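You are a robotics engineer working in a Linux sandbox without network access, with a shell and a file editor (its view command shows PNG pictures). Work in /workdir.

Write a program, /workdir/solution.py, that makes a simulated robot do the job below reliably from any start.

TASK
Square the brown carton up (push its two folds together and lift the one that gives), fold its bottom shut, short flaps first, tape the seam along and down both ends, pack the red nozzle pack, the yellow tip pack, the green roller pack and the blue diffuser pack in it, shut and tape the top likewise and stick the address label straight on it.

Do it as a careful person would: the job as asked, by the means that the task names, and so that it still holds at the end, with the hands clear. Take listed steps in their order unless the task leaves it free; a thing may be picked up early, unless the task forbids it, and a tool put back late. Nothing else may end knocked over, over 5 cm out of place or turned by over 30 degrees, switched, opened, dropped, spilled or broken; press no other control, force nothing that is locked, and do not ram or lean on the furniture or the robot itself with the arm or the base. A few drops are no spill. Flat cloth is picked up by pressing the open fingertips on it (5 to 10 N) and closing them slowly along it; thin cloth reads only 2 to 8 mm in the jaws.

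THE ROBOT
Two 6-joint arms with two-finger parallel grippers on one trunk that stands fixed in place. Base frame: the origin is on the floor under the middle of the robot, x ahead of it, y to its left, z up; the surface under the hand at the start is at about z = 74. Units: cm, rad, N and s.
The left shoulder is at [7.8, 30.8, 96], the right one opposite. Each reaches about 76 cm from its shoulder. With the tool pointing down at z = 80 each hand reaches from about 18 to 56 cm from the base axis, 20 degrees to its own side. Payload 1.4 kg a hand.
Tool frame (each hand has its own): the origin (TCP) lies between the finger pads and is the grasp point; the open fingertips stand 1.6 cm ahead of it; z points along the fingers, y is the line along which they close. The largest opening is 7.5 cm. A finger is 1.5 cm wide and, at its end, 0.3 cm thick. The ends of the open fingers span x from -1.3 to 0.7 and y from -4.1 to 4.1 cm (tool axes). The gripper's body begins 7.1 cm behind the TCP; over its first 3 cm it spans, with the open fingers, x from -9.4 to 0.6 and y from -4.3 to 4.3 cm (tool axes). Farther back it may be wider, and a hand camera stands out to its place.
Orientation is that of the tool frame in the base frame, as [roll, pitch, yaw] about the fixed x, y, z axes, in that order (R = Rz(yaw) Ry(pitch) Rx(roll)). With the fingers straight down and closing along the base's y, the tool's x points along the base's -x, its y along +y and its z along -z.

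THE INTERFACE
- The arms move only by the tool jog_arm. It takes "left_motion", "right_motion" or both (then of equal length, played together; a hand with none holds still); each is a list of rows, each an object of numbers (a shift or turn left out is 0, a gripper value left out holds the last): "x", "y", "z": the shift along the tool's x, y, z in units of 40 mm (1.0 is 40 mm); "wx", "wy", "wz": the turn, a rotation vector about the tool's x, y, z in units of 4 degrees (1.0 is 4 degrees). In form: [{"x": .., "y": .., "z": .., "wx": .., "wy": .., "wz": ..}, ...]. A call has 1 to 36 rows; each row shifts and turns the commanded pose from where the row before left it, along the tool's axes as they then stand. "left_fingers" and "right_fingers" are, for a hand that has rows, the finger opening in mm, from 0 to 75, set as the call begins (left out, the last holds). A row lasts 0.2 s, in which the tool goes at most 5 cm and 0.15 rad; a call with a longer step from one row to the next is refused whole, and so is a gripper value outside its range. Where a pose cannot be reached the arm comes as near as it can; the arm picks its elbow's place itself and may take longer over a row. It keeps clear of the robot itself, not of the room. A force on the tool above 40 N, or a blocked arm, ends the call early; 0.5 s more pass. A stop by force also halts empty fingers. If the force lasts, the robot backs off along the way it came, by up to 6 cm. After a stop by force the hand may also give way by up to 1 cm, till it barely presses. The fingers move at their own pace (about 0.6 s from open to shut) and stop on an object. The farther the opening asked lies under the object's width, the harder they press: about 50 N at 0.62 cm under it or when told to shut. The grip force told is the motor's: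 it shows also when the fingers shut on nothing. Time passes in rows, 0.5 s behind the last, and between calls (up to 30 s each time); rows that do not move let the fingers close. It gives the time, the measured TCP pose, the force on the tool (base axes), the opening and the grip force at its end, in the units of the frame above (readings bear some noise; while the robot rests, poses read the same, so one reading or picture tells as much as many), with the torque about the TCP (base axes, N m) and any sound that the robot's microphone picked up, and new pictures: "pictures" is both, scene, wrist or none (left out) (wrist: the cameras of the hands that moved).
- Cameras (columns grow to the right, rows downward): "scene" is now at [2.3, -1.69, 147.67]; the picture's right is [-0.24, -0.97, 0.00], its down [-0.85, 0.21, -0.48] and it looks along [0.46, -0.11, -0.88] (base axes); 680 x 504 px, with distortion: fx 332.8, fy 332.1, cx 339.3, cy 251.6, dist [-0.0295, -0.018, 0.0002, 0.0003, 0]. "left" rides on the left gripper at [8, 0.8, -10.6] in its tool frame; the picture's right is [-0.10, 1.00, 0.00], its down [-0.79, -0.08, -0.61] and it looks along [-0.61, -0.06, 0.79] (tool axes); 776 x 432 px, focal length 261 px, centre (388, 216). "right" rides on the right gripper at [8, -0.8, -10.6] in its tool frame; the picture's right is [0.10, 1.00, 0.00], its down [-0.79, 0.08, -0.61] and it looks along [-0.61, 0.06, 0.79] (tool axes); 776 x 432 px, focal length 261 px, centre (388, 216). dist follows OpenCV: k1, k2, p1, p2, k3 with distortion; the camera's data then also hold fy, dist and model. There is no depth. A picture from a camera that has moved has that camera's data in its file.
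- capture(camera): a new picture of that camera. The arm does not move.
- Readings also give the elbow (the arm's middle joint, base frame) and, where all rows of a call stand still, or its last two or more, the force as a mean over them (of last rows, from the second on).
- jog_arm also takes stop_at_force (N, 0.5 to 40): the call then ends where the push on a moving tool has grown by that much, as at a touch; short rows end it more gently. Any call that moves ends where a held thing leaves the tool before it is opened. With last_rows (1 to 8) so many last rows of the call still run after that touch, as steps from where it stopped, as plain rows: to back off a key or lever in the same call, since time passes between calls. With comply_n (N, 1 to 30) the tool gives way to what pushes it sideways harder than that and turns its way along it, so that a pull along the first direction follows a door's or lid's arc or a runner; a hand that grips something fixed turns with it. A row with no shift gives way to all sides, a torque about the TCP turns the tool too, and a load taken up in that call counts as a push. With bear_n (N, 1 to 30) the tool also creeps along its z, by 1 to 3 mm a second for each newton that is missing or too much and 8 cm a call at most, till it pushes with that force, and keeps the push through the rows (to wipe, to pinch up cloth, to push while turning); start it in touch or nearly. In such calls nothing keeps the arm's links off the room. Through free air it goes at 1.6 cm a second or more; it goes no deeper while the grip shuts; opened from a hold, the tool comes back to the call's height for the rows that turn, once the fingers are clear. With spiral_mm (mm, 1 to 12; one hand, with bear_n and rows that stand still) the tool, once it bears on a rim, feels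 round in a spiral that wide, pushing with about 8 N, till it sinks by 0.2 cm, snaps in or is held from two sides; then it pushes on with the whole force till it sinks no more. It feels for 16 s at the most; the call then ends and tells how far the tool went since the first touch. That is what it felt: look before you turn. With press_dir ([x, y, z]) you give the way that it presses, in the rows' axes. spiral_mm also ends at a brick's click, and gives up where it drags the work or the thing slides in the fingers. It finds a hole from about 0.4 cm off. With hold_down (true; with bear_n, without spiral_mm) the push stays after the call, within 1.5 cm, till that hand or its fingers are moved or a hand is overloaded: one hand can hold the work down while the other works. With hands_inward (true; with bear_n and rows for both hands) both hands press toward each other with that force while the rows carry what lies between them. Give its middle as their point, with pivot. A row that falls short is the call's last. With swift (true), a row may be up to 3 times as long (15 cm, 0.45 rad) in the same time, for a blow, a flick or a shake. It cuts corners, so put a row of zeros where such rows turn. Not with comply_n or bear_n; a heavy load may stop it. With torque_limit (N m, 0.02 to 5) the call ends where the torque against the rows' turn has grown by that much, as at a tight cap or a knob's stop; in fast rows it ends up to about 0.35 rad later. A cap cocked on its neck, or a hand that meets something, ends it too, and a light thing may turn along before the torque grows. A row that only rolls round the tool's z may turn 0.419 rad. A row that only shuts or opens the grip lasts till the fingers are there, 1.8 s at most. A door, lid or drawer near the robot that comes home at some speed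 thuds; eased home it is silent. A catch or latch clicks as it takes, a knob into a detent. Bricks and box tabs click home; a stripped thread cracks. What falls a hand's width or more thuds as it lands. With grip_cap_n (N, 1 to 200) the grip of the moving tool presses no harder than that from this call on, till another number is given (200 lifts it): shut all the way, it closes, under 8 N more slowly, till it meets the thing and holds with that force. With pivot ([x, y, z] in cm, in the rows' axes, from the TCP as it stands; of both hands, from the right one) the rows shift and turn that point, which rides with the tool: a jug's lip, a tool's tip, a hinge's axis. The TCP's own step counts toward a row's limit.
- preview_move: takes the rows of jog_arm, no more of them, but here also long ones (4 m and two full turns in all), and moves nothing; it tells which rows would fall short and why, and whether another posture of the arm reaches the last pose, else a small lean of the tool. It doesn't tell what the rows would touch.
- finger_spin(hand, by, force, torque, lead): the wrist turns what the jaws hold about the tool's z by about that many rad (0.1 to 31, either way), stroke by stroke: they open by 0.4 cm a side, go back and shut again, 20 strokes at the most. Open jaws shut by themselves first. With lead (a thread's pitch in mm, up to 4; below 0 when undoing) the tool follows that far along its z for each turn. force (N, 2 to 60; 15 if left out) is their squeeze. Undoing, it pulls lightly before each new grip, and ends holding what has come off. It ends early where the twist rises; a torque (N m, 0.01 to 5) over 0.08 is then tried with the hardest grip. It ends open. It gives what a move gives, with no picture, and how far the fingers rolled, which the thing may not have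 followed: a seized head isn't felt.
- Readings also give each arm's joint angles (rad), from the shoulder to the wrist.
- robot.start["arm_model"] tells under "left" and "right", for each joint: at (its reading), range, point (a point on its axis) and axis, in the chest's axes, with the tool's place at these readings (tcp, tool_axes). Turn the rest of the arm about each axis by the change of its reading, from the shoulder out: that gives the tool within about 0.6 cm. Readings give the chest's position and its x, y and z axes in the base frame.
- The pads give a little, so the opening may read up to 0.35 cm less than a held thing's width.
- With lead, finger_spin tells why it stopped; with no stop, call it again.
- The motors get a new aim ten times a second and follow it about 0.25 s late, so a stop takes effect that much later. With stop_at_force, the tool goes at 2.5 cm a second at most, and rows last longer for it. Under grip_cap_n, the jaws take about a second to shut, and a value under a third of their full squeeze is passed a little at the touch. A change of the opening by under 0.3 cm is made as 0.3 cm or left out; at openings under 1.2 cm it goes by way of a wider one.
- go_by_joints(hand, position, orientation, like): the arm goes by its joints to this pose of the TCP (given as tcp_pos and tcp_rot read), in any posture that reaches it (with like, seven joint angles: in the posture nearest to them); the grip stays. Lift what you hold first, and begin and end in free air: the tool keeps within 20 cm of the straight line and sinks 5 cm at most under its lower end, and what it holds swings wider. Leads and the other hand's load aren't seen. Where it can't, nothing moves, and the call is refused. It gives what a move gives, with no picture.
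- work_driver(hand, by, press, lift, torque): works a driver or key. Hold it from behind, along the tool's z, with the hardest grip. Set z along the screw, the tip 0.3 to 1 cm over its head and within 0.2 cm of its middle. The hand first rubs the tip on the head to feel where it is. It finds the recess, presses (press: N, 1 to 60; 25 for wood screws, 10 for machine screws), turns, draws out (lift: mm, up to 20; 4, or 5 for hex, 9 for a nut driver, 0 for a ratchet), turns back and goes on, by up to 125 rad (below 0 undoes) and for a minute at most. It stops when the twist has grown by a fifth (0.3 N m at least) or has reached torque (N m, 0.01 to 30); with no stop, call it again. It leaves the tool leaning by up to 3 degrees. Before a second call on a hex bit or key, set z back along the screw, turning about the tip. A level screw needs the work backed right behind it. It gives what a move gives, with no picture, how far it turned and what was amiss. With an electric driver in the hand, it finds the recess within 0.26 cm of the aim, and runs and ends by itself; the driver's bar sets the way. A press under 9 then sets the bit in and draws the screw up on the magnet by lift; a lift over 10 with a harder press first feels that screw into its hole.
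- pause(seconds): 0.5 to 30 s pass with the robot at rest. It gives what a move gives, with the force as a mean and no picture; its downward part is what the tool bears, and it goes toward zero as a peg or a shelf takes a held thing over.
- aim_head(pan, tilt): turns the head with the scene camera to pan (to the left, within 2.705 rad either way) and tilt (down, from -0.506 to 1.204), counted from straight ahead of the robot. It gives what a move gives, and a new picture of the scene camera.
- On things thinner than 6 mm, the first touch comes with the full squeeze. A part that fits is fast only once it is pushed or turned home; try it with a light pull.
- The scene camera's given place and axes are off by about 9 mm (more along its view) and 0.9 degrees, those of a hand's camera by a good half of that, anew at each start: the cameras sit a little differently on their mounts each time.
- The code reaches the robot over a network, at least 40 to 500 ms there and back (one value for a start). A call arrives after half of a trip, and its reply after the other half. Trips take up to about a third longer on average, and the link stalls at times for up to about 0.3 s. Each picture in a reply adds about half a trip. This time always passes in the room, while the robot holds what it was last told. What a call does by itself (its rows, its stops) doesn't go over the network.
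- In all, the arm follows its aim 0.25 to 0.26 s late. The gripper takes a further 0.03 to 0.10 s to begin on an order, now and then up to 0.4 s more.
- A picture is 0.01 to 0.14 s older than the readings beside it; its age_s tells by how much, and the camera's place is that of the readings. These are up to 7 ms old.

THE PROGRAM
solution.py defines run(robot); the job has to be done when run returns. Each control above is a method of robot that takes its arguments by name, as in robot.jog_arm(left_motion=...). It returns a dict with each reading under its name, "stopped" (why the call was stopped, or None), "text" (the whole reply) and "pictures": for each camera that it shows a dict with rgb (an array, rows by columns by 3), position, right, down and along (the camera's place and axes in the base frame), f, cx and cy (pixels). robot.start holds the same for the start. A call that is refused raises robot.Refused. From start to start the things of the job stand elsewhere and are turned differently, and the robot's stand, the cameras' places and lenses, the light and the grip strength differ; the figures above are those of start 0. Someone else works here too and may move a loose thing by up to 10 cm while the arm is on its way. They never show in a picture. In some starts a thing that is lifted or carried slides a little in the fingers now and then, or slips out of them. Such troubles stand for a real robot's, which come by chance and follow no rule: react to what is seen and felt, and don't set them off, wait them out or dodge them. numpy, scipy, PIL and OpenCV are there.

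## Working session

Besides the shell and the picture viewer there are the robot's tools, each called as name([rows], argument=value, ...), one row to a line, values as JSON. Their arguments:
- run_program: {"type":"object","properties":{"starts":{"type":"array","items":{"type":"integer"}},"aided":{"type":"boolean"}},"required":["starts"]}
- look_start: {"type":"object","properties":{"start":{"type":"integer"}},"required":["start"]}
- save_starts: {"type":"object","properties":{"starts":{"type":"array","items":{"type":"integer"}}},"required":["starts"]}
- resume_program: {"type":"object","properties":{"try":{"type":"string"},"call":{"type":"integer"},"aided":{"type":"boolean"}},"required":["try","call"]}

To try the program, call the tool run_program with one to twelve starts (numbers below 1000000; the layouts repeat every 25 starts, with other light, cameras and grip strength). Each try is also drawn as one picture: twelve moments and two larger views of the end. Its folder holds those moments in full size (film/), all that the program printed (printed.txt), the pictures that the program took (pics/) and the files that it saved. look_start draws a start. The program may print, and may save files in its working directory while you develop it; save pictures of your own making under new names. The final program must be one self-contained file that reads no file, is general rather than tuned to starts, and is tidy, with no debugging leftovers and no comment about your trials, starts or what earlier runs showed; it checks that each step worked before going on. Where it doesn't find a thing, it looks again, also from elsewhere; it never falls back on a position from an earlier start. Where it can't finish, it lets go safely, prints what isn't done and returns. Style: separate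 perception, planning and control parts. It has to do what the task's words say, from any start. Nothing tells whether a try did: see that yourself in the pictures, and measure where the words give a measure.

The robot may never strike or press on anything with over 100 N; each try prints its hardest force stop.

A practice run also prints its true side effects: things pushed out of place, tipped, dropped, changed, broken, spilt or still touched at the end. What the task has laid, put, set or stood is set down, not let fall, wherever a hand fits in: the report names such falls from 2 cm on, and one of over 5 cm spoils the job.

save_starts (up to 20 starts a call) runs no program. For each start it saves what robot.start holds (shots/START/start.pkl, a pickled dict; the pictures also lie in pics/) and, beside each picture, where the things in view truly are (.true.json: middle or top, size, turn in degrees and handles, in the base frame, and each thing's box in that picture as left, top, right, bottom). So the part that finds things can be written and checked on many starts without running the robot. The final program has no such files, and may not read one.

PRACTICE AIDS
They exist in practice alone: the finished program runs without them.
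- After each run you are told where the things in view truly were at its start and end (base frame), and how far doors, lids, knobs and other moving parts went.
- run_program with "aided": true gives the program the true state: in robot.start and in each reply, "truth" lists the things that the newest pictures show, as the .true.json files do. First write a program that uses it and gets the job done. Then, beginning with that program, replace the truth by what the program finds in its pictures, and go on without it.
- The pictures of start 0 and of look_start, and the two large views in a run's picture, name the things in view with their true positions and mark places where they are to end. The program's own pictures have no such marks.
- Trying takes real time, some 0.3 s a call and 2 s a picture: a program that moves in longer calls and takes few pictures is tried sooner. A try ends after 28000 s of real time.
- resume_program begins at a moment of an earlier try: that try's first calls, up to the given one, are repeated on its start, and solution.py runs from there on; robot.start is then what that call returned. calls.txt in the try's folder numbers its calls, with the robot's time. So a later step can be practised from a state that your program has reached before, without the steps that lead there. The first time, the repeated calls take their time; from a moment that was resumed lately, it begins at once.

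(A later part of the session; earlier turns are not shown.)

run_program(starts=[2,4,1,5,16,10,11,9,21,19], aided=true)

```text
start 2: the program ran to its end; ended at 1780 s after 888 calls; force stops 0; side effects: none; picture: runs/109_start2/film.png
truly, at the start (base frame, cm): brown carton middle [45.6, -16.2, 74.2], turned -69.0 degrees; red nozzle pack middle [37.4, 7.6, 75.5], turned -107.0 degrees; brown carton inside top [41.5, -17.8, 81.8], turned -69.0 degrees; yellow tip pack middle [46.6, 3.6, 75.4], turned 39.0 degrees; green roller pack middle [45.5, 16.4, 75.6], turned -167.0 degrees; blue diffuser pack middle [56.9, 10.3, 75.5], turned -8.0 degrees; address label middle [67.9, 3.1, 81.5], turned -77.0 degrees; brown carton left bottom flap middle [36.4, -16.0, 74.8], turned to 0.0 degrees (shut 90.0, open 0.0); brown carton front bottom flap middle [37.4, -19.4, 74.2], turned to 0.0 degrees (shut 90.0, open 0.0); brown carton left wall middle [44.3, -12.9, 74.8], turned to 2.0 degrees (shut 90.0, open 0.0); brown carton back bottom flap middle [42.8, -33.4, 75.1], turned to 0.0 degrees (shut 90.0, open 0.0); brown carton back wall middle [51.1, -30.1, 75.1], turned to 178.0 degrees (shut 90.0, open 0.0); brown carton left top flap middle [52.3, -9.8, 74.8], turned to 0.0 degrees (shut 90.0, open 0.0); brown carton front top flap middle [53.9, -13.0, 74.2], turned to 0.0 degrees (shut 90.0, open 0.0); brown carton back top flap middle [59.4, -26.9, 75.1], turned to 0.0 degrees (shut 90.0, open 0.0)
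truly, at the end (base frame, cm): brown carton middle [47.0, -1.8, 79.2], turned -34.0 degrees; yellow tip pack middle [49.7, -9.6, 76.1], turned -30.0 degrees; blue diffuser pack middle [44.4, -4.6, 76.0], turned -34.0 degrees; address label middle [67.9, 3.1, 81.5], turned -77.0 degrees; red tape gun middle [53.1, -58.6, 76.9], turned 18.0 degrees; brown carton back wall middle [38.6, -14.7, 79.2], turned to 91.4 degrees (shut 90.0, open 0.0)
truly, parts that move: brown carton left bottom flap turns from 90 (shut) to 0 (open) degrees: 0 at the start, 0 to 159.4 on the way, 89.7 at the end; brown carton front bottom flap turns from 90 (shut) to 0 (open) degrees: 0 at the start, 0 to 90.8 on the way, 90 at the end; brown carton left wall turns from 90 (shut) to 0 (open) degrees: 2 at the start, 2 to 134.6 on the way, 88.6 at the end; brown carton back bottom flap turns from 90 (shut) to 0 (open) degrees: 0 at the start, -18.7 to 90.9 on the way, 90 at the end; brown carton back wall turns from 90 (shut) to 0 (open) degrees: 178 at the start, 45.4 to 178 on the way, 91.4 at the end; brown carton left top flap turns from 90 (shut) to 0 (open) degrees: 0 at the start, -1.3 to 161.1 on the way, 97.3 at the end; brown carton front top flap turns from 90 (shut) to 0 (open) degrees: 0 at the start, -13.8 to 90.4 on the way, 90.4 at the end; brown carton back top flap turns from 90 (shut) to 0 (open) degrees: 0 at the start, -32.7 to 90.3 on the way, 90.2 at the end
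FAILED taping its top: the tape does not cover the seam and the ends | 1780 s, 888 calls, 157 pics | ['the carton has moved @ approach < tuck_short_flaps', 'a move was stopped: stopped in row 3 (left hand): the arm was blocked (hand on something outside); the commanded pose is now the measured one @ send < <genexpr>', 'the tape does not cover the seam and the ends @ tape < attempt', 'there is no free way for a hand @ travel < tape_seam', 'the tape does not cover the seam and the ends @ tape < attempt', 'the tape does not cover the seam and the ends @ tape < attempt']

start 4: the program ran to its end; ended at 229 s after 119 calls; force stops 0; side effects: none; picture: runs/109_start4/film.png
truly, at the start (base frame, cm): brown carton middle [41.4, -6.8, 74.2], turned -93.0 degrees; red nozzle pack middle [61.3, -0.6, 75.5], turned 33.0 degrees; brown carton inside top [36.9, -6.6, 81.8], turned -93.0 degrees; yellow tip pack middle [41.9, 13.9, 75.4], turned -52.0 degrees; green roller pack middle [30.9, 11.7, 75.6], turned 7.0 degrees; blue diffuser pack middle [47.0, 24.9, 75.5], turned -159.0 degrees; address label middle [59.0, 13.0, 81.5], turned -90.0 degrees; brown carton back bottom flap middle [31.8, -21.4, 75.1], turned to 0.0 degrees (shut 90.0, open 0.0); brown carton front bottom flap middle [32.5, -6.4, 74.2], turned to 0.0 degrees (shut 90.0, open 0.0); brown carton left bottom flap middle [33.1, -2.9, 74.8], turned to 0.0 degrees (shut 90.0, open 0.0); brown carton back wall middle [40.7, -21.8, 75.1], turned to 178.0 degrees (shut 90.0, open 0.0); brown carton left wall middle [41.6, -3.3, 74.8], turned to 2.0 degrees (shut 90.0, open 0.0); brown carton back top flap middle [49.6, -22.2, 75.1], turned to 0.0 degrees (shut 90.0, open 0.0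); brown carton front top flap middle [50.3, -7.2, 74.2], turned to 0.0 degrees (shut 90.0, open 0.0); brown carton left top flap middle [50.0, -3.7, 74.8], turned to 0.0 degrees (shut 90.0, open 0.0); label feeder middle [61.6, 13.0, 77.7], turned -90.0 degrees
truly, at the end (base frame, cm): brown carton middle [39.2, -2.0, 74.2], turned -96.0 degrees; red nozzle pack middle [50.6, 37.8, 75.5], turned -90.0 degrees; brown carton inside top [34.8, -1.6, 81.8], turned -96.0 degrees; yellow tip pack middle [40.7, 38.4, 75.4], turned -91.0 degrees; green roller pack middle [29.7, 38.0, 75.6], turned 46.0 degrees; blue diffuser pack middle [47.1, 25.0, 75.5], turned -160.0 degrees; address label middle [59.0, 13.0, 81.5], turned -90.0 degrees; brown carton left bottom flap middle [31.9, 10.2, 81.9], turned to -0.0 degrees (shut 90.0, open 0.0); brown carton back bottom flap middle [30.5, -0.6, 89.5], turned to 0.0 degrees (shut 90.0, open 0.0); brown carton left wall middle [40.3, 9.4, 81.9], turned to 92.3 degrees (shut 90.0, open 0.0); brown carton back wall middle [39.3, -1.4, 89.5], turned to 87.7 degrees (shut 90.0, open 0.0); brown carton left top flap middle [48.8, 8.5, 81.9], turned to 1.2 degrees (shut 90.0, open 0.0); brown carton front bottom flap middle [30.4, -1.2, 74.2], turned to 0.4 degrees (shut 90.0, open 0.0); brown carton back top flap middle [48.1, -2.3, 89.5], turned to -0.3 degrees (shut 90.0, open 0.0); brown carton right bottom flap middle [29.7, -12.0, 81.9], turned to -0.0 degrees (shut 90.0, open 0.0); red tape gun middle [43.9, -53.6, 76.9], turned 10.0 degrees
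truly, parts that move: brown carton back bottom flap turns from 90 (shut) to 0 (open) degrees: 0 at the start, 0 to 0 on the way, 0 at the end; brown carton front bottom flap turns from 90 (shut) to 0 (open) degrees: 0 at the start, 0 to 0.4 on the way, 0.4 at the end; brown carton left bottom flap turns from 90 (shut) to 0 (open) degrees: 0 at the start, 0 to 1.3 on the way, -0 at the end; brown carton back wall turns from 90 (shut) to 0 (open) degrees: 178 at the start, 45 to 178 on the way, 87.7 at the end; brown carton left wall turns from 90 (shut) to 0 (open) degrees: 2 at the start, 2 to 135 on the way, 92.3 at the end; brown carton back top flap turns from 90 (shut) to 0 (open) degrees: 0 at the start, -0.3 to 0 on the way, -0.3 at the end; brown carton front top flap turns from 90 (shut) to 0 (open) degrees: 0 at the start, 0 to 4.6 on the way, 1.3 at the end; brown carton left top flap turns from 90 (shut) to 0 (open) degrees: 0 at the start, 0 to 1.2 on the way, 1.2 at the end
FAILED standing it bottom up: a hand fell short on its way | 229 s, 111 calls, 22 pics | ['the green pack has moved @ see_pack_below < take_pack', 'a hand fell short on its way @ travel < approach', 'a hand fell short on its way @ travel < park', 'a hand fell short on its way @ travel < park', 'a hand fell short on its way @ travel < park', 'a hand fell short on its way @ travel < park', 'a hand fell short on its way @ travel < park', 'a hand fell short on its way @ travel < park', 'a hand fell short on its way @ travel < park', 'a hand fell short on its way @ travel < park', 'a hand fell short on its way @ travel < park']

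start 1: the program ran to its end; ended at 1095 s after 494 calls; force stops 0; side effects: none; picture: runs/109_start1/film.png
truly, at the start (base frame, cm): brown carton middle [51.5, -12.5, 74.2], turned -90.0 degrees; red nozzle pack middle [38.6, 6.5, 75.5], turned 79.0 degrees; brown carton inside top [47.0, -12.5, 81.8], turned -90.0 degrees; yellow tip pack middle [55.0, 19.5, 75.4], turned 113.0 degrees; green roller pack middle [53.9, 2.6, 75.6], turned 44.0 degrees; blue diffuser pack middle [39.2, 27.7, 75.5], turned 110.0 degrees; address label middle [69.0, 13.0, 81.5], turned -90.0 degrees; brown carton left bottom flap middle [43.0, -9.0, 74.8], turned to 0.0 degrees (shut 90.0, open 0.0); brown carton front bottom flap middle [42.6, -12.5, 74.2], turned to 0.0 degrees (shut 90.0, open 0.0); brown carton back bottom flap middle [42.6, -27.5, 75.1], turned to 0.0 degrees (shut 90.0, open 0.0); brown carton left wall middle [51.5, -9.0, 74.8], turned to 2.0 degrees (shut 90.0, open 0.0); brown carton back wall middle [51.5, -27.5, 75.1], turned to 178.0 degrees (shut 90.0, open 0.0); brown carton left top flap middle [60.0, -9.0, 74.8], turned to 0.0 degrees (shut 90.0, open 0.0); brown carton front top flap middle [60.4, -12.5, 74.2], turned to 0.0 degrees (shut 90.0, open 0.0); brown carton back top flap middle [60.4, -27.5, 75.1], turned to 0.0 degrees (shut 90.0, open 0.0); label feeder middle [71.6, 13.0, 77.7], turned -90.0 degrees
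truly, at the end (base frame, cm): blue diffuser pack middle [46.4, -11.7, 76.0], turned 91.0 degrees; address label middle [43.1, -10.4, 84.5], turned 179.0 degrees; brown carton right wall middle [42.0, -23.2, 79.2], turned to 88.3 degrees (shut 90.0, open 0.0); brown carton right top flap middle [42.2, -19.4, 83.9], turned to 90.1 degrees (shut 90.0, open 0.0); red tape gun middle [55.0, -54.9, 76.9], turned 10.0 degrees
truly, parts that move: brown carton left bottom flap turns from 90 (shut) to 0 (open) degrees: 0 at the start, 0 to 159.2 on the way, 89.7 at the end; brown carton front bottom flap turns from 90 (shut) to 0 (open) degrees: 0 at the start, 0 to 90.5 on the way, 90 at the end; brown carton back bottom flap turns from 90 (shut) to 0 (open) degrees: 0 at the start, -16.1 to 90.5 on the way, 90 at the end; brown carton left wall turns from 90 (shut) to 0 (open) degrees: 2 at the start, 2 to 134.2 on the way, 88.3 at the end; brown carton back wall turns from 90 (shut) to 0 (open) degrees: 178 at the start, 45.8 to 178 on the way, 91.7 at the end; brown carton left top flap turns from 90 (shut) to 0 (open) degrees: 0 at the start, -1.5 to 160.8 on the way, 96.4 at the end; brown carton front top flap turns from 90 (shut) to 0 (open) degrees: 0 at the start, -14.5 to 90.4 on the way, 90.3 at the end; brown carton back top flap turns from 90 (shut) to 0 (open) degrees: 0 at the start, -33.4 to 90.4 on the way, 90.1 at the end
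DONE | 1094 s, 494 calls, 85 pics | ['the carton has moved @ approach < tuck_short_flaps']

start 5: the program ran to its end; ended at 1135 s after 489 calls; force stops 0; side effects: none; picture: runs/109_start5/film.png
truly, at the start (base frame, cm): brown carton middle [43.0, -13.4, 74.2], turned -96.0 degrees; red nozzle pack middle [39.0, 21.1, 75.5], turned -96.0 degrees; brown carton inside top [38.5, -13.0, 81.8], turned -96.0 degrees; yellow tip pack middle [34.0, 10.4, 75.4], turned -117.0 degrees; green roller pack middle [51.1, 8.7, 75.6], turned 92.0 degrees; blue diffuser pack middle [47.7, 25.8, 75.5], turned -115.0 degrees; address label middle [67.2, 13.6, 81.5], turned -99.0 degrees; brown carton left bottom flap middle [34.9, -9.1, 74.8], turned to 0.0 degrees (shut 90.0, open 0.0); brown carton front bottom flap middle [34.1, -12.5, 74.2], turned to 0.0 degrees (shut 90.0, open 0.0); brown carton left wall middle [43.3, -9.9, 74.8], turned to 2.0 degrees (shut 90.0, open 0.0); brown carton back bottom flap middle [32.7, -27.5, 75.1], turned to 0.0 degrees (shut 90.0, open 0.0); brown carton back wall middle [41.5, -28.3, 75.1], turned to 178.0 degrees (shut 90.0, open 0.0); brown carton left top flap middle [51.8, -10.7, 74.8], turned to 0.0 degrees (shut 90.0, open 0.0); brown carton front top flap middle [51.8, -14.3, 74.2], turned to 0.0 degrees (shut 90.0, open 0.0); brown carton back top flap middle [50.4, -29.2, 75.1], turned to 0.0 degrees (shut 90.0, open 0.0); red tape gun middle [56.8, -42.5, 76.9], turned 15.0 degrees
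truly, at the end (base frame, cm): brown carton middle [45.8, -2.7, 79.2], turned -27.0 degrees; blue diffuser pack middle [43.5, -6.0, 76.0], turned 157.0 degrees; address label middle [42.8, -9.1, 84.5], turned -116.0 degrees; brown carton back wall middle [39.1, -16.6, 79.2], turned to 91.7 degrees (shut 90.0, open 0.0); brown carton back top flap middle [40.9, -13.2, 84.3], turned to 90.3 degrees (shut 90.0, open 0.0); red tape gun middle [56.4, -41.6, 76.9], turned 19.0 degrees
truly, parts that move: brown carton left bottom flap turns from 90 (shut) to 0 (open) degrees: 0 at the start, 0 to 161.2 on the way, 89.7 at the end; brown carton front bottom flap turns from 90 (shut) to 0 (open) degrees: 0 at the start, 0 to 90.5 on the way, 90 at the end; brown carton left wall turns from 90 (shut) to 0 (open) degrees: 2 at the start, 2 to 135 on the way, 88.3 at the end; brown carton back bottom flap turns from 90 (shut) to 0 (open) degrees: 0 at the start, -13.3 to 90.6 on the way, 90 at the end; brown carton back wall turns from 90 (shut) to 0 (open) degrees: 178 at the start, 45 to 178 on the way, 91.7 at the end; brown carton left top flap turns from 90 (shut) to 0 (open) degrees: 0 at the start, -0.7 to 161.7 on the way, 97.1 at the end; brown carton front top flap turns from 90 (shut) to 0 (open) degrees: 0 at the start, -14 to 90.5 on the way, 90.5 at the end; brown carton back top flap turns from 90 (shut) to 0 (open) degrees: 0 at the start, -33.5 to 90.4 on the way, 90.3 at the end
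DONE | 1135 s, 489 calls, 87 pics | ['the red pack has moved @ see_pack_below < take_pack', 'the carton has moved @ approach < tuck_short_flaps']

start 16: the program ran to its end; ended at 1581 s after 637 calls; force stops 0; side effects: none; picture: runs/109_start16/film.png
truly, at the start (base frame, cm): brown carton middle [48.9, -17.7, 74.2], turned -69.0 degrees; red nozzle pack middle [50.1, 3.7, 75.5], turned 108.0 degrees; brown carton inside top [44.7, -19.3, 81.8], turned -69.0 degrees; yellow tip pack middle [44.4, 15.4, 75.4], turned -96.0 degrees; green roller pack middle [68.2, 2.2, 75.6], turned -80.0 degrees; blue diffuser pack middle [55.7, 16.4, 75.5], turned 139.0 degrees; address label middle [67.0, 20.6, 81.5], turned -104.0 degrees; brown carton left bottom flap middle [39.7, -17.4, 74.8], turned to 0.0 degrees (shut 90.0, open 0.0); brown carton front bottom flap middle [40.6, -20.9, 74.2], turned to 0.0 degrees (shut 90.0, open 0.0); brown carton left wall middle [47.6, -14.4, 74.8], turned to 2.0 degrees (shut 90.0, open 0.0); brown carton left top flap middle [55.6, -11.4, 74.8], turned to 0.0 degrees (shut 90.0, open 0.0); brown carton back bottom flap middle [45.8, -34.9, 75.1], turned to 0.0 degrees (shut 90.0, open 0.0); brown carton front top flap middle [57.2, -14.6, 74.2], turned to 0.0 degrees (shut 90.0, open 0.0); label feeder middle [69.5, 20.0, 77.7], turned -104.0 degrees; brown carton back wall middle [54.2, -31.8, 75.1], turned to 178.0 degrees (shut 90.0, open 0.0); brown carton back top flap middle [62.5, -28.6, 75.1], turned to 0.0 degrees (shut 90.0, open 0.0)
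truly, at the end (base frame, cm): blue diffuser pack middle [50.6, -10.5, 76.1], turned 94.0 degrees; address label middle [46.2, -12.9, 84.6], turned -177.0 degrees; brown carton right wall middle [47.0, -23.6, 79.2], turned to 88.2 degrees (shut 90.0, open 0.0); brown carton right top flap middle [46.7, -19.8, 83.9], turned to 90.0 degrees (shut 90.0, open 0.0); red tape gun middle [56.1, -54.2, 76.9], turned 9.0 degrees; brown carton back wall middle [38.9, -13.0, 79.2], turned to 91.8 degrees (shut 90.0, open 0.0)
truly, parts that move: brown carton left bottom flap turns from 90 (shut) to 0 (open) degrees: 0 at the start, 0 to 162.7 on the way, 89.7 at the end; brown carton front bottom flap turns from 90 (shut) to 0 (open) degrees: 0 at the start, 0 to 90.4 on the way, 90 at the end; brown carton left wall turns from 90 (shut) to 0 (open) degrees: 2 at the start, 2 to 135 on the way, 88.2 at the end; brown carton left top flap turns from 90 (shut) to 0 (open) degrees: 0 at the start, 0 to 160.7 on the way, 95.9 at the end; brown carton back bottom flap turns from 90 (shut) to 0 (open) degrees: 0 at the start, -11.3 to 90.5 on the way, 90 at the end; brown carton front top flap turns from 90 (shut) to 0 (open) degrees: 0 at the start, -13.8 to 90.5 on the way, 90.3 at the end; brown carton back wall turns from 90 (shut) to 0 (open) degrees: 178 at the start, 45 to 178 on the way, 91.8 at the end; brown carton back top flap turns from 90 (shut) to 0 (open) degrees: 0 at the start, -28.3 to 90.3 on the way, 90 at the end
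DONE | 1580 s, 637 calls, 118 pics | ['the tape does not stick to the far end @ tape_first_end < tape', 'a move was stopped: stopped in row 6 (left hand): the held thing left the tool; the commanded pose is now the measured one @ send < <genexpr>', 'the carton has moved @ approach < tuck_short_flaps']

start 10: the program ran to its end; ended at 1138 s after 486 calls; force stops 0; side effects: none; picture: runs/109_start10/film.png
truly, at the start (base frame, cm): brown carton middle [49.0, -13.0, 74.2], turned -83.0 degrees; red nozzle pack middle [39.2, 16.5, 75.5], turned 61.0 degrees; brown carton inside top [44.5, -13.5, 81.8], turned -83.0 degrees; yellow tip pack middle [34.4, 29.3, 75.4], turned 170.0 degrees; green roller pack middle [53.3, 5.9, 75.6], turned 50.0 degrees; blue diffuser pack middle [38.6, 7.0, 75.5], turned -172.0 degrees; address label middle [52.8, 19.5, 81.5], turned -79.0 degrees; brown carton left bottom flap middle [40.1, -10.5, 74.8], turned to 0.0 degrees (shut 90.0, open 0.0); brown carton front bottom flap middle [40.2, -14.1, 74.2], turned to 0.0 degrees (shut 90.0, open 0.0); brown carton left wall middle [48.5, -9.5, 74.8], turned to 2.0 degrees (shut 90.0, open 0.0); brown carton back bottom flap middle [42.0, -28.9, 75.1], turned to 0.0 degrees (shut 90.0, open 0.0); brown carton back wall middle [50.8, -27.8, 75.1], turned to 178.0 degrees (shut 90.0, open 0.0); brown carton left top flap middle [57.0, -8.4, 74.8], turned to 0.0 degrees (shut 90.0, open 0.0); brown carton front top flap middle [57.8, -11.9, 74.2], turned to 0.0 degrees (shut 90.0, open 0.0); brown carton back top flap middle [59.6, -26.7, 75.1], turned to 0.0 degrees (shut 90.0, open 0.0)
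truly, at the end (base frame, cm): brown carton middle [42.5, -8.4, 79.2], turned -30.0 degrees; blue diffuser pack middle [41.1, -11.2, 76.0], turned 152.0 degrees; address label middle [38.8, -16.0, 84.5], turned -118.0 degrees; red tape gun middle [45.4, -54.1, 76.9], turned 19.0 degrees; brown carton back wall middle [35.3, -21.9, 79.2], turned to 91.8 degrees (shut 90.0, open 0.0); brown carton back top flap middle [37.2, -18.6, 84.3], turned to 90.2 degrees (shut 90.0, open 0.0); brown carton right top flap middle [45.2, -18.9, 83.9], turned to 90.1 degrees (shut 90.0, open 0.0); brown carton left top flap middle [32.6, -11.4, 83.7], turned to 93.2 degrees (shut 90.0, open 0.0); brown carton right wall middle [48.6, -20.7, 79.2], turned to 88.2 degrees (shut 90.0, open 0.0); brown carton front top flap middle [40.6, -11.7, 84.3], turned to 90.3 degrees (shut 90.0, open 0.0); brown carton left wall middle [29.2, -9.6, 79.2], turned to 88.2 degrees (shut 90.0, open 0.0)
truly, parts that move: brown carton left bottom flap turns from 90 (shut) to 0 (open) degrees: 0 at the start, 0 to 160.6 on the way, 89.7 at the end; brown carton front bottom flap turns from 90 (shut) to 0 (open) degrees: 0 at the start, 0 to 90.4 on the way, 90 at the end; brown carton left wall turns from 90 (shut) to 0 (open) degrees: 2 at the start, 2 to 135 on the way, 88.2 at the end; brown carton back bottom flap turns from 90 (shut) to 0 (open) degrees: 0 at the start, -24.7 to 90.5 on the way, 90 at the end; brown carton back wall turns from 90 (shut) to 0 (open) degrees: 178 at the start, 45 to 178 on the way, 91.8 at the end; brown carton left top flap turns from 90 (shut) to 0 (open) degrees: 0 at the start, -1.5 to 158.3 on the way, 93.2 at the end; brown carton front top flap turns from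 90 (shut) to 0 (open) degrees: 0 at the start, -20.9 to 90.4 on the way, 90.3 at the end; brown carton back top flap turns from 90 (shut) to 0 (open) degrees: 0 at the start, -23.7 to 90.4 on the way, 90.2 at the end
DONE | 1138 s, 486 calls, 88 pics | ['the carton has moved @ approach < spread_long_flaps', 'a hand fell short on its way @ travel < approach']

start 11: the program ran to its end; ended at 1127 s after 494 calls; force stops 0; side effects: none; picture: runs/109_start11/film.png
truly, at the start (base frame, cm): brown carton middle [46.6, -24.1, 74.2], turned 1.0 degrees; red nozzle pack middle [29.6, -8.3, 75.5], turned 49.0 degrees; brown carton inside top [46.7, -28.6, 81.8], turned 1.0 degrees; yellow tip pack middle [50.6, 9.3, 75.4], turned -176.0 degrees; green roller pack middle [32.6, 3.7, 75.6], turned -80.0 degrees; blue diffuser pack middle [41.4, 6.5, 75.5], turned -45.0 degrees; address label middle [60.4, -2.0, 81.5], turned -111.0 degrees; brown carton left wall middle [43.1, -24.1, 74.8], turned to 2.0 degrees (shut 90.0, open 0.0); brown carton left top flap middle [43.1, -15.7, 74.8], turned to 0.0 degrees (shut 90.0, open 0.0); brown carton left bottom flap middle [43.2, -32.6, 74.8], turned to 0.0 degrees (shut 90.0, open 0.0); brown carton front top flap middle [46.6, -15.2, 74.2], turned to 0.0 degrees (shut 90.0, open 0.0); brown carton front bottom flap middle [46.7, -33.0, 74.2], turned to 0.0 degrees (shut 90.0, open 0.0); brown carton back wall middle [61.6, -24.0, 75.1], turned to 178.0 degrees (shut 90.0, open 0.0); brown carton back top flap middle [61.6, -15.1, 75.1], turned to 0.0 degrees (shut 90.0, open 0.0); brown carton back bottom flap middle [61.7, -32.9, 75.1], turned to 0.0 degrees (shut 90.0, open 0.0); brown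 carton right top flap middle [65.1, -15.4, 74.4], turned to -0.0 degrees (shut 90.0, open 0.0)
truly, at the end (base frame, cm): blue diffuser pack middle [41.5, -10.4, 76.0], turned 134.0 degrees; address label middle [39.7, -14.2, 84.5], turned -133.0 degrees; brown carton back wall middle [34.6, -20.3, 79.2], turned to 90.8 degrees (shut 90.0, open 0.0); brown carton back top flap middle [37.0, -17.3, 84.3], turned to 90.2 degrees (shut 90.0, open 0.0); red tape gun middle [55.2, -58.3, 76.9], turned 27.0 degrees; brown carton right wall middle [48.0, -21.4, 79.2], turned to 89.2 degrees (shut 90.0, open 0.0)
truly, parts that move: brown carton left wall turns from 90 (shut) to 0 (open) degrees: 2 at the start, 2 to 135 on the way, 89.2 at the end; brown carton left top flap turns from 90 (shut) to 0 (open) degrees: 0 at the start, -1.5 to 158.2 on the way, 95.8 at the end; brown carton left bottom flap turns from 90 (shut) to 0 (open) degrees: 0 at the start, 0 to 159.9 on the way, 89.7 at the end; brown carton front top flap turns from 90 (shut) to 0 (open) degrees: 0 at the start, -16.7 to 90.4 on the way, 90.3 at the end; brown carton front bottom flap turns from 90 (shut) to 0 (open) degrees: 0 at the start, 0 to 90.7 on the way, 90 at the end; brown carton back wall turns from 90 (shut) to 0 (open) degrees: 178 at the start, 45 to 178 on the way, 90.8 at the end; brown carton back top flap turns from 90 (shut) to 0 (open) degrees: 0 at the start, -19.9 to 90.4 on the way, 90.2 at the end; brown carton back bottom flap turns from 90 (shut) to 0 (open) degrees: 0 at the start, -20.7 to 90.7 on the way, 90 at the end
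DONE | 1127 s, 494 calls, 86 pics | ['a hand fell short on its way @ travel < approach']

start 9: the program ran to its end; ended at 759 s after 277 calls; force stops 0; side effects: pk carton left is still touched; picture: runs/109_start9/film.png
truly, at the start (base frame, cm): brown carton middle [49.3, -23.9, 74.2], turned -88.0 degrees; red nozzle pack middle [42.9, -2.6, 75.5], turned 29.0 degrees; brown carton inside top [44.8, -24.0, 81.8], turned -88.0 degrees; yellow tip pack middle [59.0, -1.7, 75.4], turned -5.0 degrees; green roller pack middle [70.2, -3.0, 75.6], turned 174.0 degrees; blue diffuser pack middle [42.8, 22.8, 75.5], turned 62.0 degrees; address label middle [58.0, 14.9, 81.5], turned -103.0 degrees; brown carton left bottom flap middle [40.7, -20.6, 74.8], turned to 0.0 degrees (shut 90.0, open 0.0); brown carton front bottom flap middle [40.4, -24.2, 74.2], turned to 0.0 degrees (shut 90.0, open 0.0); brown carton left wall middle [49.2, -20.4, 74.8], turned to 2.0 degrees (shut 90.0, open 0.0); brown carton back bottom flap middle [40.8, -39.1, 75.1], turned to 0.0 degrees (shut 90.0, open 0.0); brown carton left top flap middle [57.7, -20.1, 74.8], turned to 0.0 degrees (shut 90.0, open 0.0); brown carton front top flap middle [58.1, -23.6, 74.2], turned to 0.0 degrees (shut 90.0, open 0.0); brown carton back wall middle [49.7, -38.9, 75.1], turned to 178.0 degrees (shut 90.0, open 0.0); brown carton back top flap middle [58.6, -38.6, 75.1], turned to 0.0 degrees (shut 90.0, open 0.0)
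truly, at the end (base frame, cm): brown carton middle [26.5, 11.8, 88.2], turned 0.0 degrees; red nozzle pack middle [63.4, 27.5, 75.5], turned 4.0 degrees; yellow tip pack middle [53.9, 27.0, 75.4], turned -88.0 degrees; green roller pack middle [38.8, 27.9, 75.6], turned 93.0 degrees; blue diffuser pack middle [42.8, 22.8, 75.5], turned 62.0 degrees; address label middle [58.0, 14.9, 81.5], turned -103.0 degrees; brown carton front bottom flap middle [27.6, 19.2, 85.4], turned to 52.1 degrees (shut 90.0, open 0.0); red tape gun middle [52.0, -58.2, 76.9], turned 21.0 degrees
truly, parts that move: brown carton left bottom flap turns from 90 (shut) to 0 (open) degrees: 0 at the start, 0 to 156.8 on the way, 88.1 at the end; brown carton front bottom flap turns from 90 (shut) to 0 (open) degrees: 0 at the start, 0 to 90.3 on the way, 52.1 at the end; brown carton left wall turns from 90 (shut) to 0 (open) degrees: 2 at the start, 2 to 134.9 on the way, 87.8 at the end; brown carton back bottom flap turns from 90 (shut) to 0 (open) degrees: 0 at the start, -10.6 to 90.4 on the way, 51.7 at the end; brown carton left top flap turns from 90 (shut) to 0 (open) degrees: 0 at the start, 0 to 0.1 on the way, 0.1 at the end; brown carton front top flap turns from 90 (shut) to 0 (open) degrees: 0 at the start, -0.1 to 7.3 on the way, -0.1 at the end; brown carton back wall turns from 90 (shut) to 0 (open) degrees: 178 at the start, 45.1 to 178 on the way, 92.6 at the end; brown carton back top flap turns from 90 (shut) to 0 (open) degrees: 0 at the start, 0 to 1.8 on the way, 1.3 at the end
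FAILED taping its bottom: the carton is not seen as it should be | 758 s, 277 calls, 77 pics | ['the yellow pack has moved @ see_pack_below < take_pack', 'a move was stopped: stopped in row 12 (left hand): the arm was blocked; the commanded pose is now the measured one @ send < <genexpr>', 'the fold does not give @ open_out < square_up', 'the fold does not give @ open_out < square_up', 'the flap is not in the jaws @ carry_tube < roll_box', 'the box has not rolled @ roll_box < stand_bottom_up', 'a move was stopped: stopped in row 4 (left hand): the held thing left the tool; the commanded pose is now the measured one @ send < <genexpr>', 'the carton is not seen as it should be @ see_carton < attempt']

start 21: the program ran to its end; ended at 1669 s after 775 calls; force stops 0; side effects: none; picture: runs/109_start21/film.png
truly, at the start (base frame, cm): brown carton middle [46.5, -22.5, 74.2], turned -90.0 degrees; red nozzle pack middle [39.3, -2.3, 75.5], turned 34.0 degrees; brown carton inside top [42.0, -22.5, 81.8], turned -90.0 degrees; yellow tip pack middle [62.8, -7.9, 75.4], turned -168.0 degrees; green roller pack middle [42.2, 18.9, 75.6], turned -144.0 degrees; blue diffuser pack middle [52.8, 14.6, 75.5], turned 102.0 degrees; address label middle [64.0, 3.0, 81.5], turned -90.0 degrees; brown carton front bottom flap middle [37.6, -22.5, 74.2], turned to 0.0 degrees (shut 90.0, open 0.0); brown carton left bottom flap middle [38.0, -19.0, 74.8], turned to 0.0 degrees (shut 90.0, open 0.0); brown carton back bottom flap middle [37.6, -37.5, 75.1], turned to 0.0 degrees (shut 90.0, open 0.0); brown carton left wall middle [46.5, -19.0, 74.8], turned to 2.0 degrees (shut 90.0, open 0.0); brown carton back wall middle [46.5, -37.5, 75.1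], turned to 178.0 degrees (shut 90.0, open 0.0); brown carton left top flap middle [55.0, -19.0, 74.8], turned to 0.0 degrees (shut 90.0, open 0.0); brown carton front top flap middle [55.4, -22.5, 74.2], turned to 0.0 degrees (shut 90.0, open 0.0); brown carton back top flap middle [55.4, -37.5, 75.1], turned to 0.0 degrees (shut 90.0, open 0.0)
truly, at the end (base frame, cm): brown carton middle [47.1, -2.5, 79.2], turned -33.0 degrees; blue diffuser pack middle [43.9, -5.2, 76.1], turned 149.0 degrees; address label middle [64.0, 3.0, 81.5], turned -90.0 degrees; red tape gun middle [46.3, -66.4, 76.9], turned 11.0 degrees; brown carton back wall middle [39.0, -15.6, 79.2], turned to 91.5 degrees (shut 90.0, open 0.0)
truly, parts that move: brown carton front bottom flap turns from 90 (shut) to 0 (open) degrees: 0 at the start, -1.1 to 90.5 on the way, 90 at the end; brown carton left bottom flap turns from 90 (shut) to 0 (open) degrees: 0 at the start, 0 to 161.4 on the way, 89.7 at the end; brown carton back bottom flap turns from 90 (shut) to 0 (open) degrees: 0 at the start, -16.9 to 90.5 on the way, 90 at the end; brown carton left wall turns from 90 (shut) to 0 (open) degrees: 2 at the start, 2 to 135 on the way, 88.5 at the end; brown carton back wall turns from 90 (shut) to 0 (open) degrees: 178 at the start, 45 to 178 on the way, 91.5 at the end; brown carton left top flap turns from 90 (shut) to 0 (open) degrees: 0 at the start, -2.6 to 159.1 on the way, 95.2 at the end; brown carton front top flap turns from 90 (shut) to 0 (open) degrees: 0 at the start, -12.5 to 90.4 on the way, 90.4 at the end; brown carton back top flap turns from 90 (shut) to 0 (open) degrees: 0 at the start, -20.7 to 90.4 on the way, 90.1 at the end
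FAILED taping its top: the tape does not cover the seam and the ends | 1669 s, 775 calls, 128 pics | ['a move was stopped: stopped in row 1 (left hand): the arm was blocked (hand on something outside); the commanded pose is now the measured one @ send < <genexpr>', 'the tape does not cover the seam and the ends @ tape < attempt', 'the tape does not cover the seam and the ends @ tape < attempt', 'the tape does not cover the seam and the ends @ tape < attempt', 'the tape does not cover the seam and the ends @ tape < attempt']

start 19: the program ran to its end; ended at 75 s after 57 calls; force stops 0; side effects: none; picture: runs/109_start19/film.png
truly, at the start (base frame, cm): brown carton middle [43.6, -10.1, 74.2], turned -88.0 degrees; red nozzle pack middle [45.2, 6.9, 75.5], turned -94.0 degrees; brown carton inside top [39.1, -10.3, 81.8], turned -88.0 degrees; yellow tip pack middle [47.6, 27.0, 75.4], turned 78.0 degrees; green roller pack middle [44.8, 17.9, 75.6], turned -47.0 degrees; blue diffuser pack middle [66.9, -4.1, 75.5], turned -14.0 degrees; address label middle [63.7, 25.1, 81.5], turned -81.0 degrees; brown carton front bottom flap middle [34.7, -10.5, 74.2], turned to 0.0 degrees (shut 90.0, open 0.0); brown carton left bottom flap middle [35.0, -7.0, 74.8], turned to 0.0 degrees (shut 90.0, open 0.0); brown carton back bottom flap middle [35.3, -25.5, 75.1], turned to 0.0 degrees (shut 90.0, open 0.0); brown carton left wall middle [43.4, -6.6, 74.8], turned to 2.0 degrees (shut 90.0, open 0.0); brown carton back wall middle [44.2, -25.1, 75.1], turned to 178.0 degrees (shut 90.0, open 0.0); brown carton left top flap middle [51.9, -6.3, 74.8], turned to 0.0 degrees (shut 90.0, open 0.0); brown carton front top flap middle [52.5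, -9.8, 74.2], turned to 0.0 degrees (shut 90.0, open 0.0); brown carton back top flap middle [53.1, -24.8, 75.1], turned to 0.0 degrees (shut 90.0, open 0.0)
truly, at the end (base frame, cm): brown carton middle [43.6, -10.1, 74.2], turned -88.0 degrees; red nozzle pack middle [55.0, 37.6, 75.5], turned -1.0 degrees; brown carton inside top [39.1, -10.3, 81.8], turned -88.0 degrees; yellow tip pack middle [47.6, 27.0, 75.4], turned 78.0 degrees; green roller pack middle [41.3, 35.9, 75.6], turned 179.0 degrees; blue diffuser pack middle [66.9, -4.1, 75.5], turned -14.0 degrees; address label middle [63.7, 25.1, 81.5], turned -81.0 degrees; brown carton right bottom flap middle [35.9, -29.0, 74.4], turned to -0.0 degrees (shut 90.0, open 0.0); brown carton back bottom flap middle [35.3, -25.5, 75.1], turned to 0.0 degrees (shut 90.0, open 0.0); brown carton right wall middle [44.3, -28.6, 74.4], turned to 2.0 degrees (shut 90.0, open 0.0); brown carton back wall middle [44.2, -25.1, 75.1], turned to 178.0 degrees (shut 90.0, open 0.0)
truly, parts that move: brown carton front bottom flap turns from 90 (shut) to 0 (open) degrees: 0 at the start, 0 to 0 on the way, 0 at the end; brown carton left bottom flap turns from 90 (shut) to 0 (open) degrees: 0 at the start, 0 to 0 on the way, 0 at the end; brown carton back bottom flap turns from 90 (shut) to 0 (open) degrees: 0 at the start, 0 to 0 on the way, 0 at the end; brown carton left wall turns from 90 (shut) to 0 (open) degrees: 2 at the start, 2 to 2 on the way, 2 at the end; brown carton back wall turns from 90 (shut) to 0 (open) degrees: 178 at the start, 178 to 178 on the way, 178 at the end; brown carton left top flap turns from 90 (shut) to 0 (open) degrees: 0 at the start, 0 to 0 on the way, 0 at the end; brown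 carton front top flap turns from 90 (shut) to 0 (open) degrees: 0 at the start, 0 to 0 on the way, 0 at the end; brown carton back top flap turns from 90 (shut) to 0 (open) degrees: 0 at the start, 0 to 0 on the way, 0 at the end
FAILED squaring the carton up: a pack can be neither taken nor pulled | 75 s, 57 calls, 26 pics | ['a pack can be neither taken nor pulled @ clear_away < make_room', 'a pack can be neither taken nor pulled @ clear_away < make_room', 'a pack can be neither taken nor pulled @ clear_away < make_room', 'a pack can be neither taken nor pulled @ clear_away < make_room', 'a pack can be neither taken nor pulled @ clear_away < make_room', 'a pack can be neither taken nor pulled @ clear_away < make_room']
```

```bash
cd /workdir; for s in 2 21; do echo == $s; grep "TROUBLE\|STEP 1[12]\|taped_share\|REFUSED\|STOPPED\|HEARD" runs/109_start$s/trace.txt | cut -c1-170 | tail -42 | grep -v "HEARD rip$" ; done
```

```text
== 2
#651 1350 move<go<roll<tape_seam R[35.2 -0.5 104.2] F[2 0 1] g2.2 HEARD rip | gun=[37.1 -4.4 100.4],-43,t89
#652 1352 move<go<roll<tape_seam R[31.3 2.3 102.8] F[0 0 1] g2.2 HEARD rip | gun=[33.6 -2.1 99.7],-42,t90
TROUBLE there is no free way for a hand @ travel < tape_seam
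#654 1356 move<free_hands L[42.1 37.9 98.2] F[0 1 -1] g4.0 R[28.6 4.6 102.2] F[0 1 -4] g2.2 HEARD rip | gun=[30.9 0. 99.6],-41,t90
#657 1372 move<travel<put_gun<free_hands R[51.5 -21.5 104.9] F[-3 0 -6] g2.2 HEARD snap | gun=[47.1 -18.3 101.9],123,t47
#711 1470 move<go<tape_first_end<tape R[60.4 -18.7 99.1] F[6 -4 -4] g2.2 HEARD rip | gun=[60. -19.7 93. ],159,t86
#713 1472 move<go<tape_first_end<tape R[60.2 -18.4 99.8] F[10 -5 -4] g2.2 HEARD rip | gun=[59.9 -19.5 93.7],161,t86
#715 1474 move<go<tape_first_end<tape R[60.3 -18.3 102.2] F[7 -5 -6] g2.2 HEARD rip | gun=[60. -19.4 96.1],161,t86
#720 1483 move<go<tape_seam<tape R[58.6 -17.5 104.2] F[0 0 2] g2.2 HEARD rip | gun=[57.8 -18.3 98.2],160,t85
#722 1486 move<go<roll<tape_seam R[55.8 -15.2 104.7] F[-3 0 0] g2.2 HEARD rip | gun=[55.4 -16.3 98.8],158,t87
#723 1487 move<go<roll<tape_seam R[53.2 -13.6 105. ] F[4 0 2] g2.2 HEARD rip | gun=[53.1 -14.9 99.2],165,t87
#724 1489 move<go<roll<tape_seam R[50.1 -11.8 105.2] F[2 -1 1] g2.2 HEARD rip | gun=[50.1 -13.4 99.5],-174,t87
#730 1501 move<go<roll<tape_seam R[43.3 -6.7 105.6] F[4 1 1] g2.2 HEARD rip, rip | gun=[44.3 -9.4 100.5],-53,t87
#733 1506 move<go<roll<tape_seam R[34.8 -0.3 104.2] F[1 -1 2] g2.2 HEARD rip, rip | gun=[36.8 -4.1 100.4],-43,t88
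#734 1508 move<go<roll<tape_seam R[31.1 2.4 102.9] F[-1 -1 4] g2.2 HEARD rip | gun=[33.5 -2. 99.8],-42,t89
#735 1509 move<go<roll<tape_seam R[27.9 4.4 101.4] F[1 -1 3] g2.2 HEARD rip | gun=[30.6 -0.3 99. ],-41,t90
#741 1519 move<go<tape_seam<tape R[26.1 5.6 101.3] F[-1 -2 2] g2.2 HEARD rip | gun=[28.7 0.9 98.9],-41,t90
#747 1528 move<go<tape_second_end<tape R[23.9 6.8 99. ] F[-4 0 -4] g2.2 HEARD rip | gun=[26.1 2.3 96.4],-40,t91
#749 1530 move<go<tape_second_end<tape R[24.1 6.6 98.5] F[-5 3 -2] g2.2 HEARD rip | gun=[26.4 2.3 95.7],-38,t92
#751 1532 move<go<tape_second_end<tape R[23.7 6.2 95.8] F[-3 2 -4] g2.2 HEARD rip | gun=[26.1 1.9 93. ],-37,t92
#752 1534 move<go<tape_second_end<tape R[25.8 4.7 97.4] F[-5 4 -7] g2.2 HEARD snap | gun=[27.8 0.8 93.8],-39,t91
    taped_share  (np.float64(1.0), np.float64(1.5))
TROUBLE the tape does not cover the seam and the ends @ tape < attempt
#834 1678 move<go<tape_first_end<tape R[60.6 -18.6 99.3] F[12 -4 -4] g2.2 HEARD rip | gun=[60.2 -19.5 93.2],156,t87
#838 1682 move<go<tape_first_end<tape R[60.5 -18.2 102.2] F[-2 -2 -6] g2.2 HEARD rip | gun=[60.2 -19.3 96.2],158,t87
#843 1691 move<go<tape_seam<tape R[58.8 -17.4 104.2] F[-1 -1 1] g2.2 HEARD rip | gun=[58.1 -18.2 98.3],158,t86
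#845 1694 move<go<roll<tape_seam R[56. -15.2 104.6] F[2 -1 2] g2.2 HEARD rip | gun=[55.7 -16.2 98.8],156,t88
#846 1695 move<go<roll<tape_seam R[53.1 -13.5 104.9] F[5 0 1] g2.2 HEARD rip | gun=[53. -14.8 99.2],160,t88
#847 1697 move<go<roll<tape_seam R[50.4 -11.5 105.1] F[2 -2 1] g2.2 HEARD rip | gun=[50.5 -13.1 99.6],-178,t88
#849 1705 move<travel<tape_seam<tape L[42. 37.9 98.2] F[-2 -2 0] g4.0 HEARD rip | gun=[50.5 -13.1 99.6],179,t88
#853 1709 move<go<roll<tape_seam R[43. -6.7 105.4] F[2 1 1] g2.2 HEARD rip, rip | gun=[44. -9.3 100.5],-45,t89
#854 1711 move<go<roll<tape_seam R[39. -3.9 105.1] F[1 0 1] g2.2 HEARD rip | gun=[40.5 -7.1 100.7],-43,t89
#856 1714 move<go<roll<tape_seam R[34.4 -0.3 104. ] F[1 0 2] g2.2 HEARD rip | gun=[36.5 -4.1 100.4],-40,t90
#857 1716 move<go<roll<tape_seam R[30.8 2.3 102.7] F[0 -1 1] g2.2 HEARD rip | gun=[33.3 -2. 99.7],-40,t90
#864 1727 move<go<tape_seam<tape R[25.6 5.9 101. ] F[1 -2 1] g2.2 HEARD rip | gun=[28.2 1.2 98.7],-40,t90
#870 1736 move<go<tape_second_end<tape R[23.8 6.7 98.9] F[-5 7 -5] g2.2 HEARD rip | gun=[26. 2.3 96.4],-39,t91
#872 1738 move<go<tape_second_end<tape R[24.1 6.6 98.3] F[-6 3 -1] g2.2 HEARD rip | gun=[26.4 2.4 95.6],-37,t92
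#874 1740 move<go<tape_second_end<tape R[23.9 6.2 95.8] F[-4 2 0] g2.2 HEARD rip | gun=[26.2 2. 93.2],-36,t92
#875 1742 move<go<tape_second_end<tape R[26. 4.8 97.2] F[-5 3 -3] g2.2 HEARD snap | gun=[28. 1. 93.8],-37,t92
    taped_share  (np.float64(1.0), np.float64(2.0))
TROUBLE the tape does not cover the seam and the ends @ tape < attempt
== 21
    taped_share  (np.float64(1.0), np.float64(1.5))
TROUBLE the tape does not cover the seam and the ends @ tape < attempt
#641 1404 move<go<tape_first_end<tape R[59.3 -19.2 99.2] F[7 -4 -3] g2.2 HEARD rip | gun=[59.7 -20.4 93.2],141,t91
#643 1406 move<go<tape_first_end<tape R[59.1 -18.7 100. ] F[5 -4 -6] g2.2 HEARD rip | gun=[59.6 -20. 94. ],138,t92
#645 1409 move<go<tape_first_end<tape R[59. -18.7 102.2] F[5 -3 -4] g2.2 HEARD rip | gun=[59.5 -20. 96.2],139,t91
#650 1418 move<go<tape_seam<tape R[57.5 -17.9 104.4] F[0 -1 4] g2.2 HEARD rip | gun=[57.5 -18.8 98.5],145,t90
#652 1420 move<go<roll<tape_seam R[54.6 -15.7 105. ] F[2 0 1] g2.2 HEARD rip | gun=[55.2 -17. 99.1],134,t91
#653 1422 move<go<roll<tape_seam R[52. -14.2 105.4] F[2 0 2] g2.2 HEARD rip | gun=[52.8 -15.6 99.5],122,t92
#654 1424 move<go<roll<tape_seam R[48.9 -12.3 105.6] F[3 -1 3] g2.2 HEARD rip | gun=[50. -13.8 99.9],33,t92
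#658 1435 move<go<roll<tape_seam R[45.3 -9.9 105.9] F[1 0 2] g2.2 HEARD rip | gun=[47. -11.9 100.3],-24,t91
#660 1437 move<go<roll<tape_seam R[41.2 -7.4 105.9] F[1 -2 3] g2.2 HEARD rip | gun=[43.6 -9.7 100.6],-29,t91
#661 1440 move<go<roll<tape_seam R[37.1 -4.7 105.4] F[0 0 3] g2.2 HEARD rip | gun=[40.1 -7.4 100.6],-31,t91
#663 1442 move<go<roll<tape_seam R[32.3 -1.4 104.1] F[1 -1 4] g2.2 HEARD rip, rip | gun=[35.9 -4.6 100.1],-32,t91
#664 1444 move<go<roll<tape_seam R[28.4 1.2 102.5] F[1 -1 2] g2.2 HEARD rip | gun=[32.6 -2.3 99.2],-32,t90
#670 1456 move<go<tape_seam<tape R[24.4 3.8 100.6] F[0 -2 2] g2.2 HEARD rip | gun=[28.9 0. 98.1],-32,t90
#671 1457 move<go<tape_seam<tape R[23.5 4.5 100.6] F[1 -3 1] g2.2 HEARD rip | gun=[28. 0.7 98.1],-33,t90
#676 1466 move<go<tape_second_end<tape R[21.2 5.6 98.2] F[-7 -2 -3] g2.2 HEARD rip | gun=[25.4 2.2 95.5],-31,t90
#678 1468 move<go<tape_second_end<tape R[21.3 5.5 97.5] F[-5 2 -2] g2.2 HEARD rip | gun=[25.5 2.2 94.8],-30,t91
#680 1470 move<go<tape_second_end<tape R[21.2 5.5 95.1] F[-5 2 -2] g2.2 HEARD rip | gun=[25.6 2.1 92.4],-30,t91
#682 1473 move<go<tape_second_end<tape R[25.6 2.6 98.7] F[-5 2 -6] g2.2 HEARD snap | gun=[29. -0.2 94.3],-28,t92
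    taped_share  (np.float64(1.0), np.float64(1.5))
TROUBLE the tape does not cover the seam and the ends @ tape < attempt
#721 1562 move<go<tape_first_end<tape R[59.4 -19. 99.4] F[8 -4 -4] g2.2 HEARD rip | gun=[59.7 -20.5 93.6],141,t91
#725 1566 move<go<tape_first_end<tape R[59.2 -18.7 102.3] F[3 -3 -6] g2.2 HEARD rip | gun=[59.6 -20.1 96.5],139,t91
#730 1575 move<go<tape_seam<tape R[57.6 -17.8 104.2] F[-3 -1 0] g2.2 HEARD rip | gun=[57.5 -19. 98.5],145,t90
#731 1576 move<go<roll<tape_seam R[56.6 -16.9 104.4] F[1 -1 1] g2.2 HEARD rip | gun=[56.7 -18.2 98.7],144,t91
#733 1579 move<go<roll<tape_seam R[52.3 -14.1 105. ] F[3 0 2] g2.2 HEARD rip | gun=[52.9 -15.6 99.4],128,t91
#734 1581 move<go<roll<tape_seam R[49.3 -12.2 105.3] F[3 0 3] g2.2 HEARD rip | gun=[50.3 -14. 99.8],49,t91
#738 1592 move<go<roll<tape_seam R[46. -10.1 105.7] F[2 -1 3] g2.2 HEARD rip | gun=[47.5 -12.2 100.3],-24,t91
#740 1594 move<go<roll<tape_seam R[42.1 -7.4 105.7] F[4 0 3] g2.2 HEARD rip | gun=[44.2 -9.9 100.6],-29,t91
#741 1596 move<go<roll<tape_seam R[38. -4.9 105.2] F[1 -1 2] g2.2 HEARD rip | gun=[40.7 -7.8 100.6],-32,t90
#743 1599 move<go<roll<tape_seam R[33. -1.6 103.9] F[1 1 3] g2.2 HEARD rip | gun=[36.4 -5. 100.1],-32,t90
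#744 1601 move<go<roll<tape_seam R[29.1 1. 102.3] F[2 0 1] g2.2 HEARD rip | gun=[33. -2.6 99.2],-33,t90
#745 1603 move<go<roll<tape_seam R[26.2 3. 100.5] F[1 -2 1] g2.2 HEARD rip | gun=[30.4 -0.8 98.1],-32,t90
#750 1613 move<go<tape_seam<tape R[25.1 3.6 100.4] F[0 -1 1] g2.2 HEARD rip | gun=[29.3 -0.2 98.1],-33,t90
#752 1616 move<go<tape_second_end<tape R[23.4 5. 101.7] F[1 -1 -2] g2.2 HEARD rip | gun=[27.5 1.5 99.1],-31,t90
#756 1622 move<go<tape_second_end<tape R[21.8 5.6 98.2] F[-5 6 -5] g2.2 HEARD rip | gun=[25.7 2.2 95.6],-31,t91
#758 1624 move<go<tape_second_end<tape R[21.8 5.5 97.5] F[-6 6 -3] g2.2 HEARD rip | gun=[25.7 2.1 94.9],-30,t91
#760 1626 move<go<tape_second_end<tape R[21.6 5.2 95.1] F[-4 3 -2] g2.2 HEARD rip | gun=[25.6 1.8 92.5],-30,t92
#761 1628 move<go<tape_second_end<tape R[23.9 3.7 97. ] F[-5 5 -6] g2.2 HEARD snap | gun=[27.5 0.5 93.5],-29,t91
    taped_share  (np.float64(1.0), np.float64(1.0))
TROUBLE the tape does not cover the seam and the ends @ tape < attempt
```

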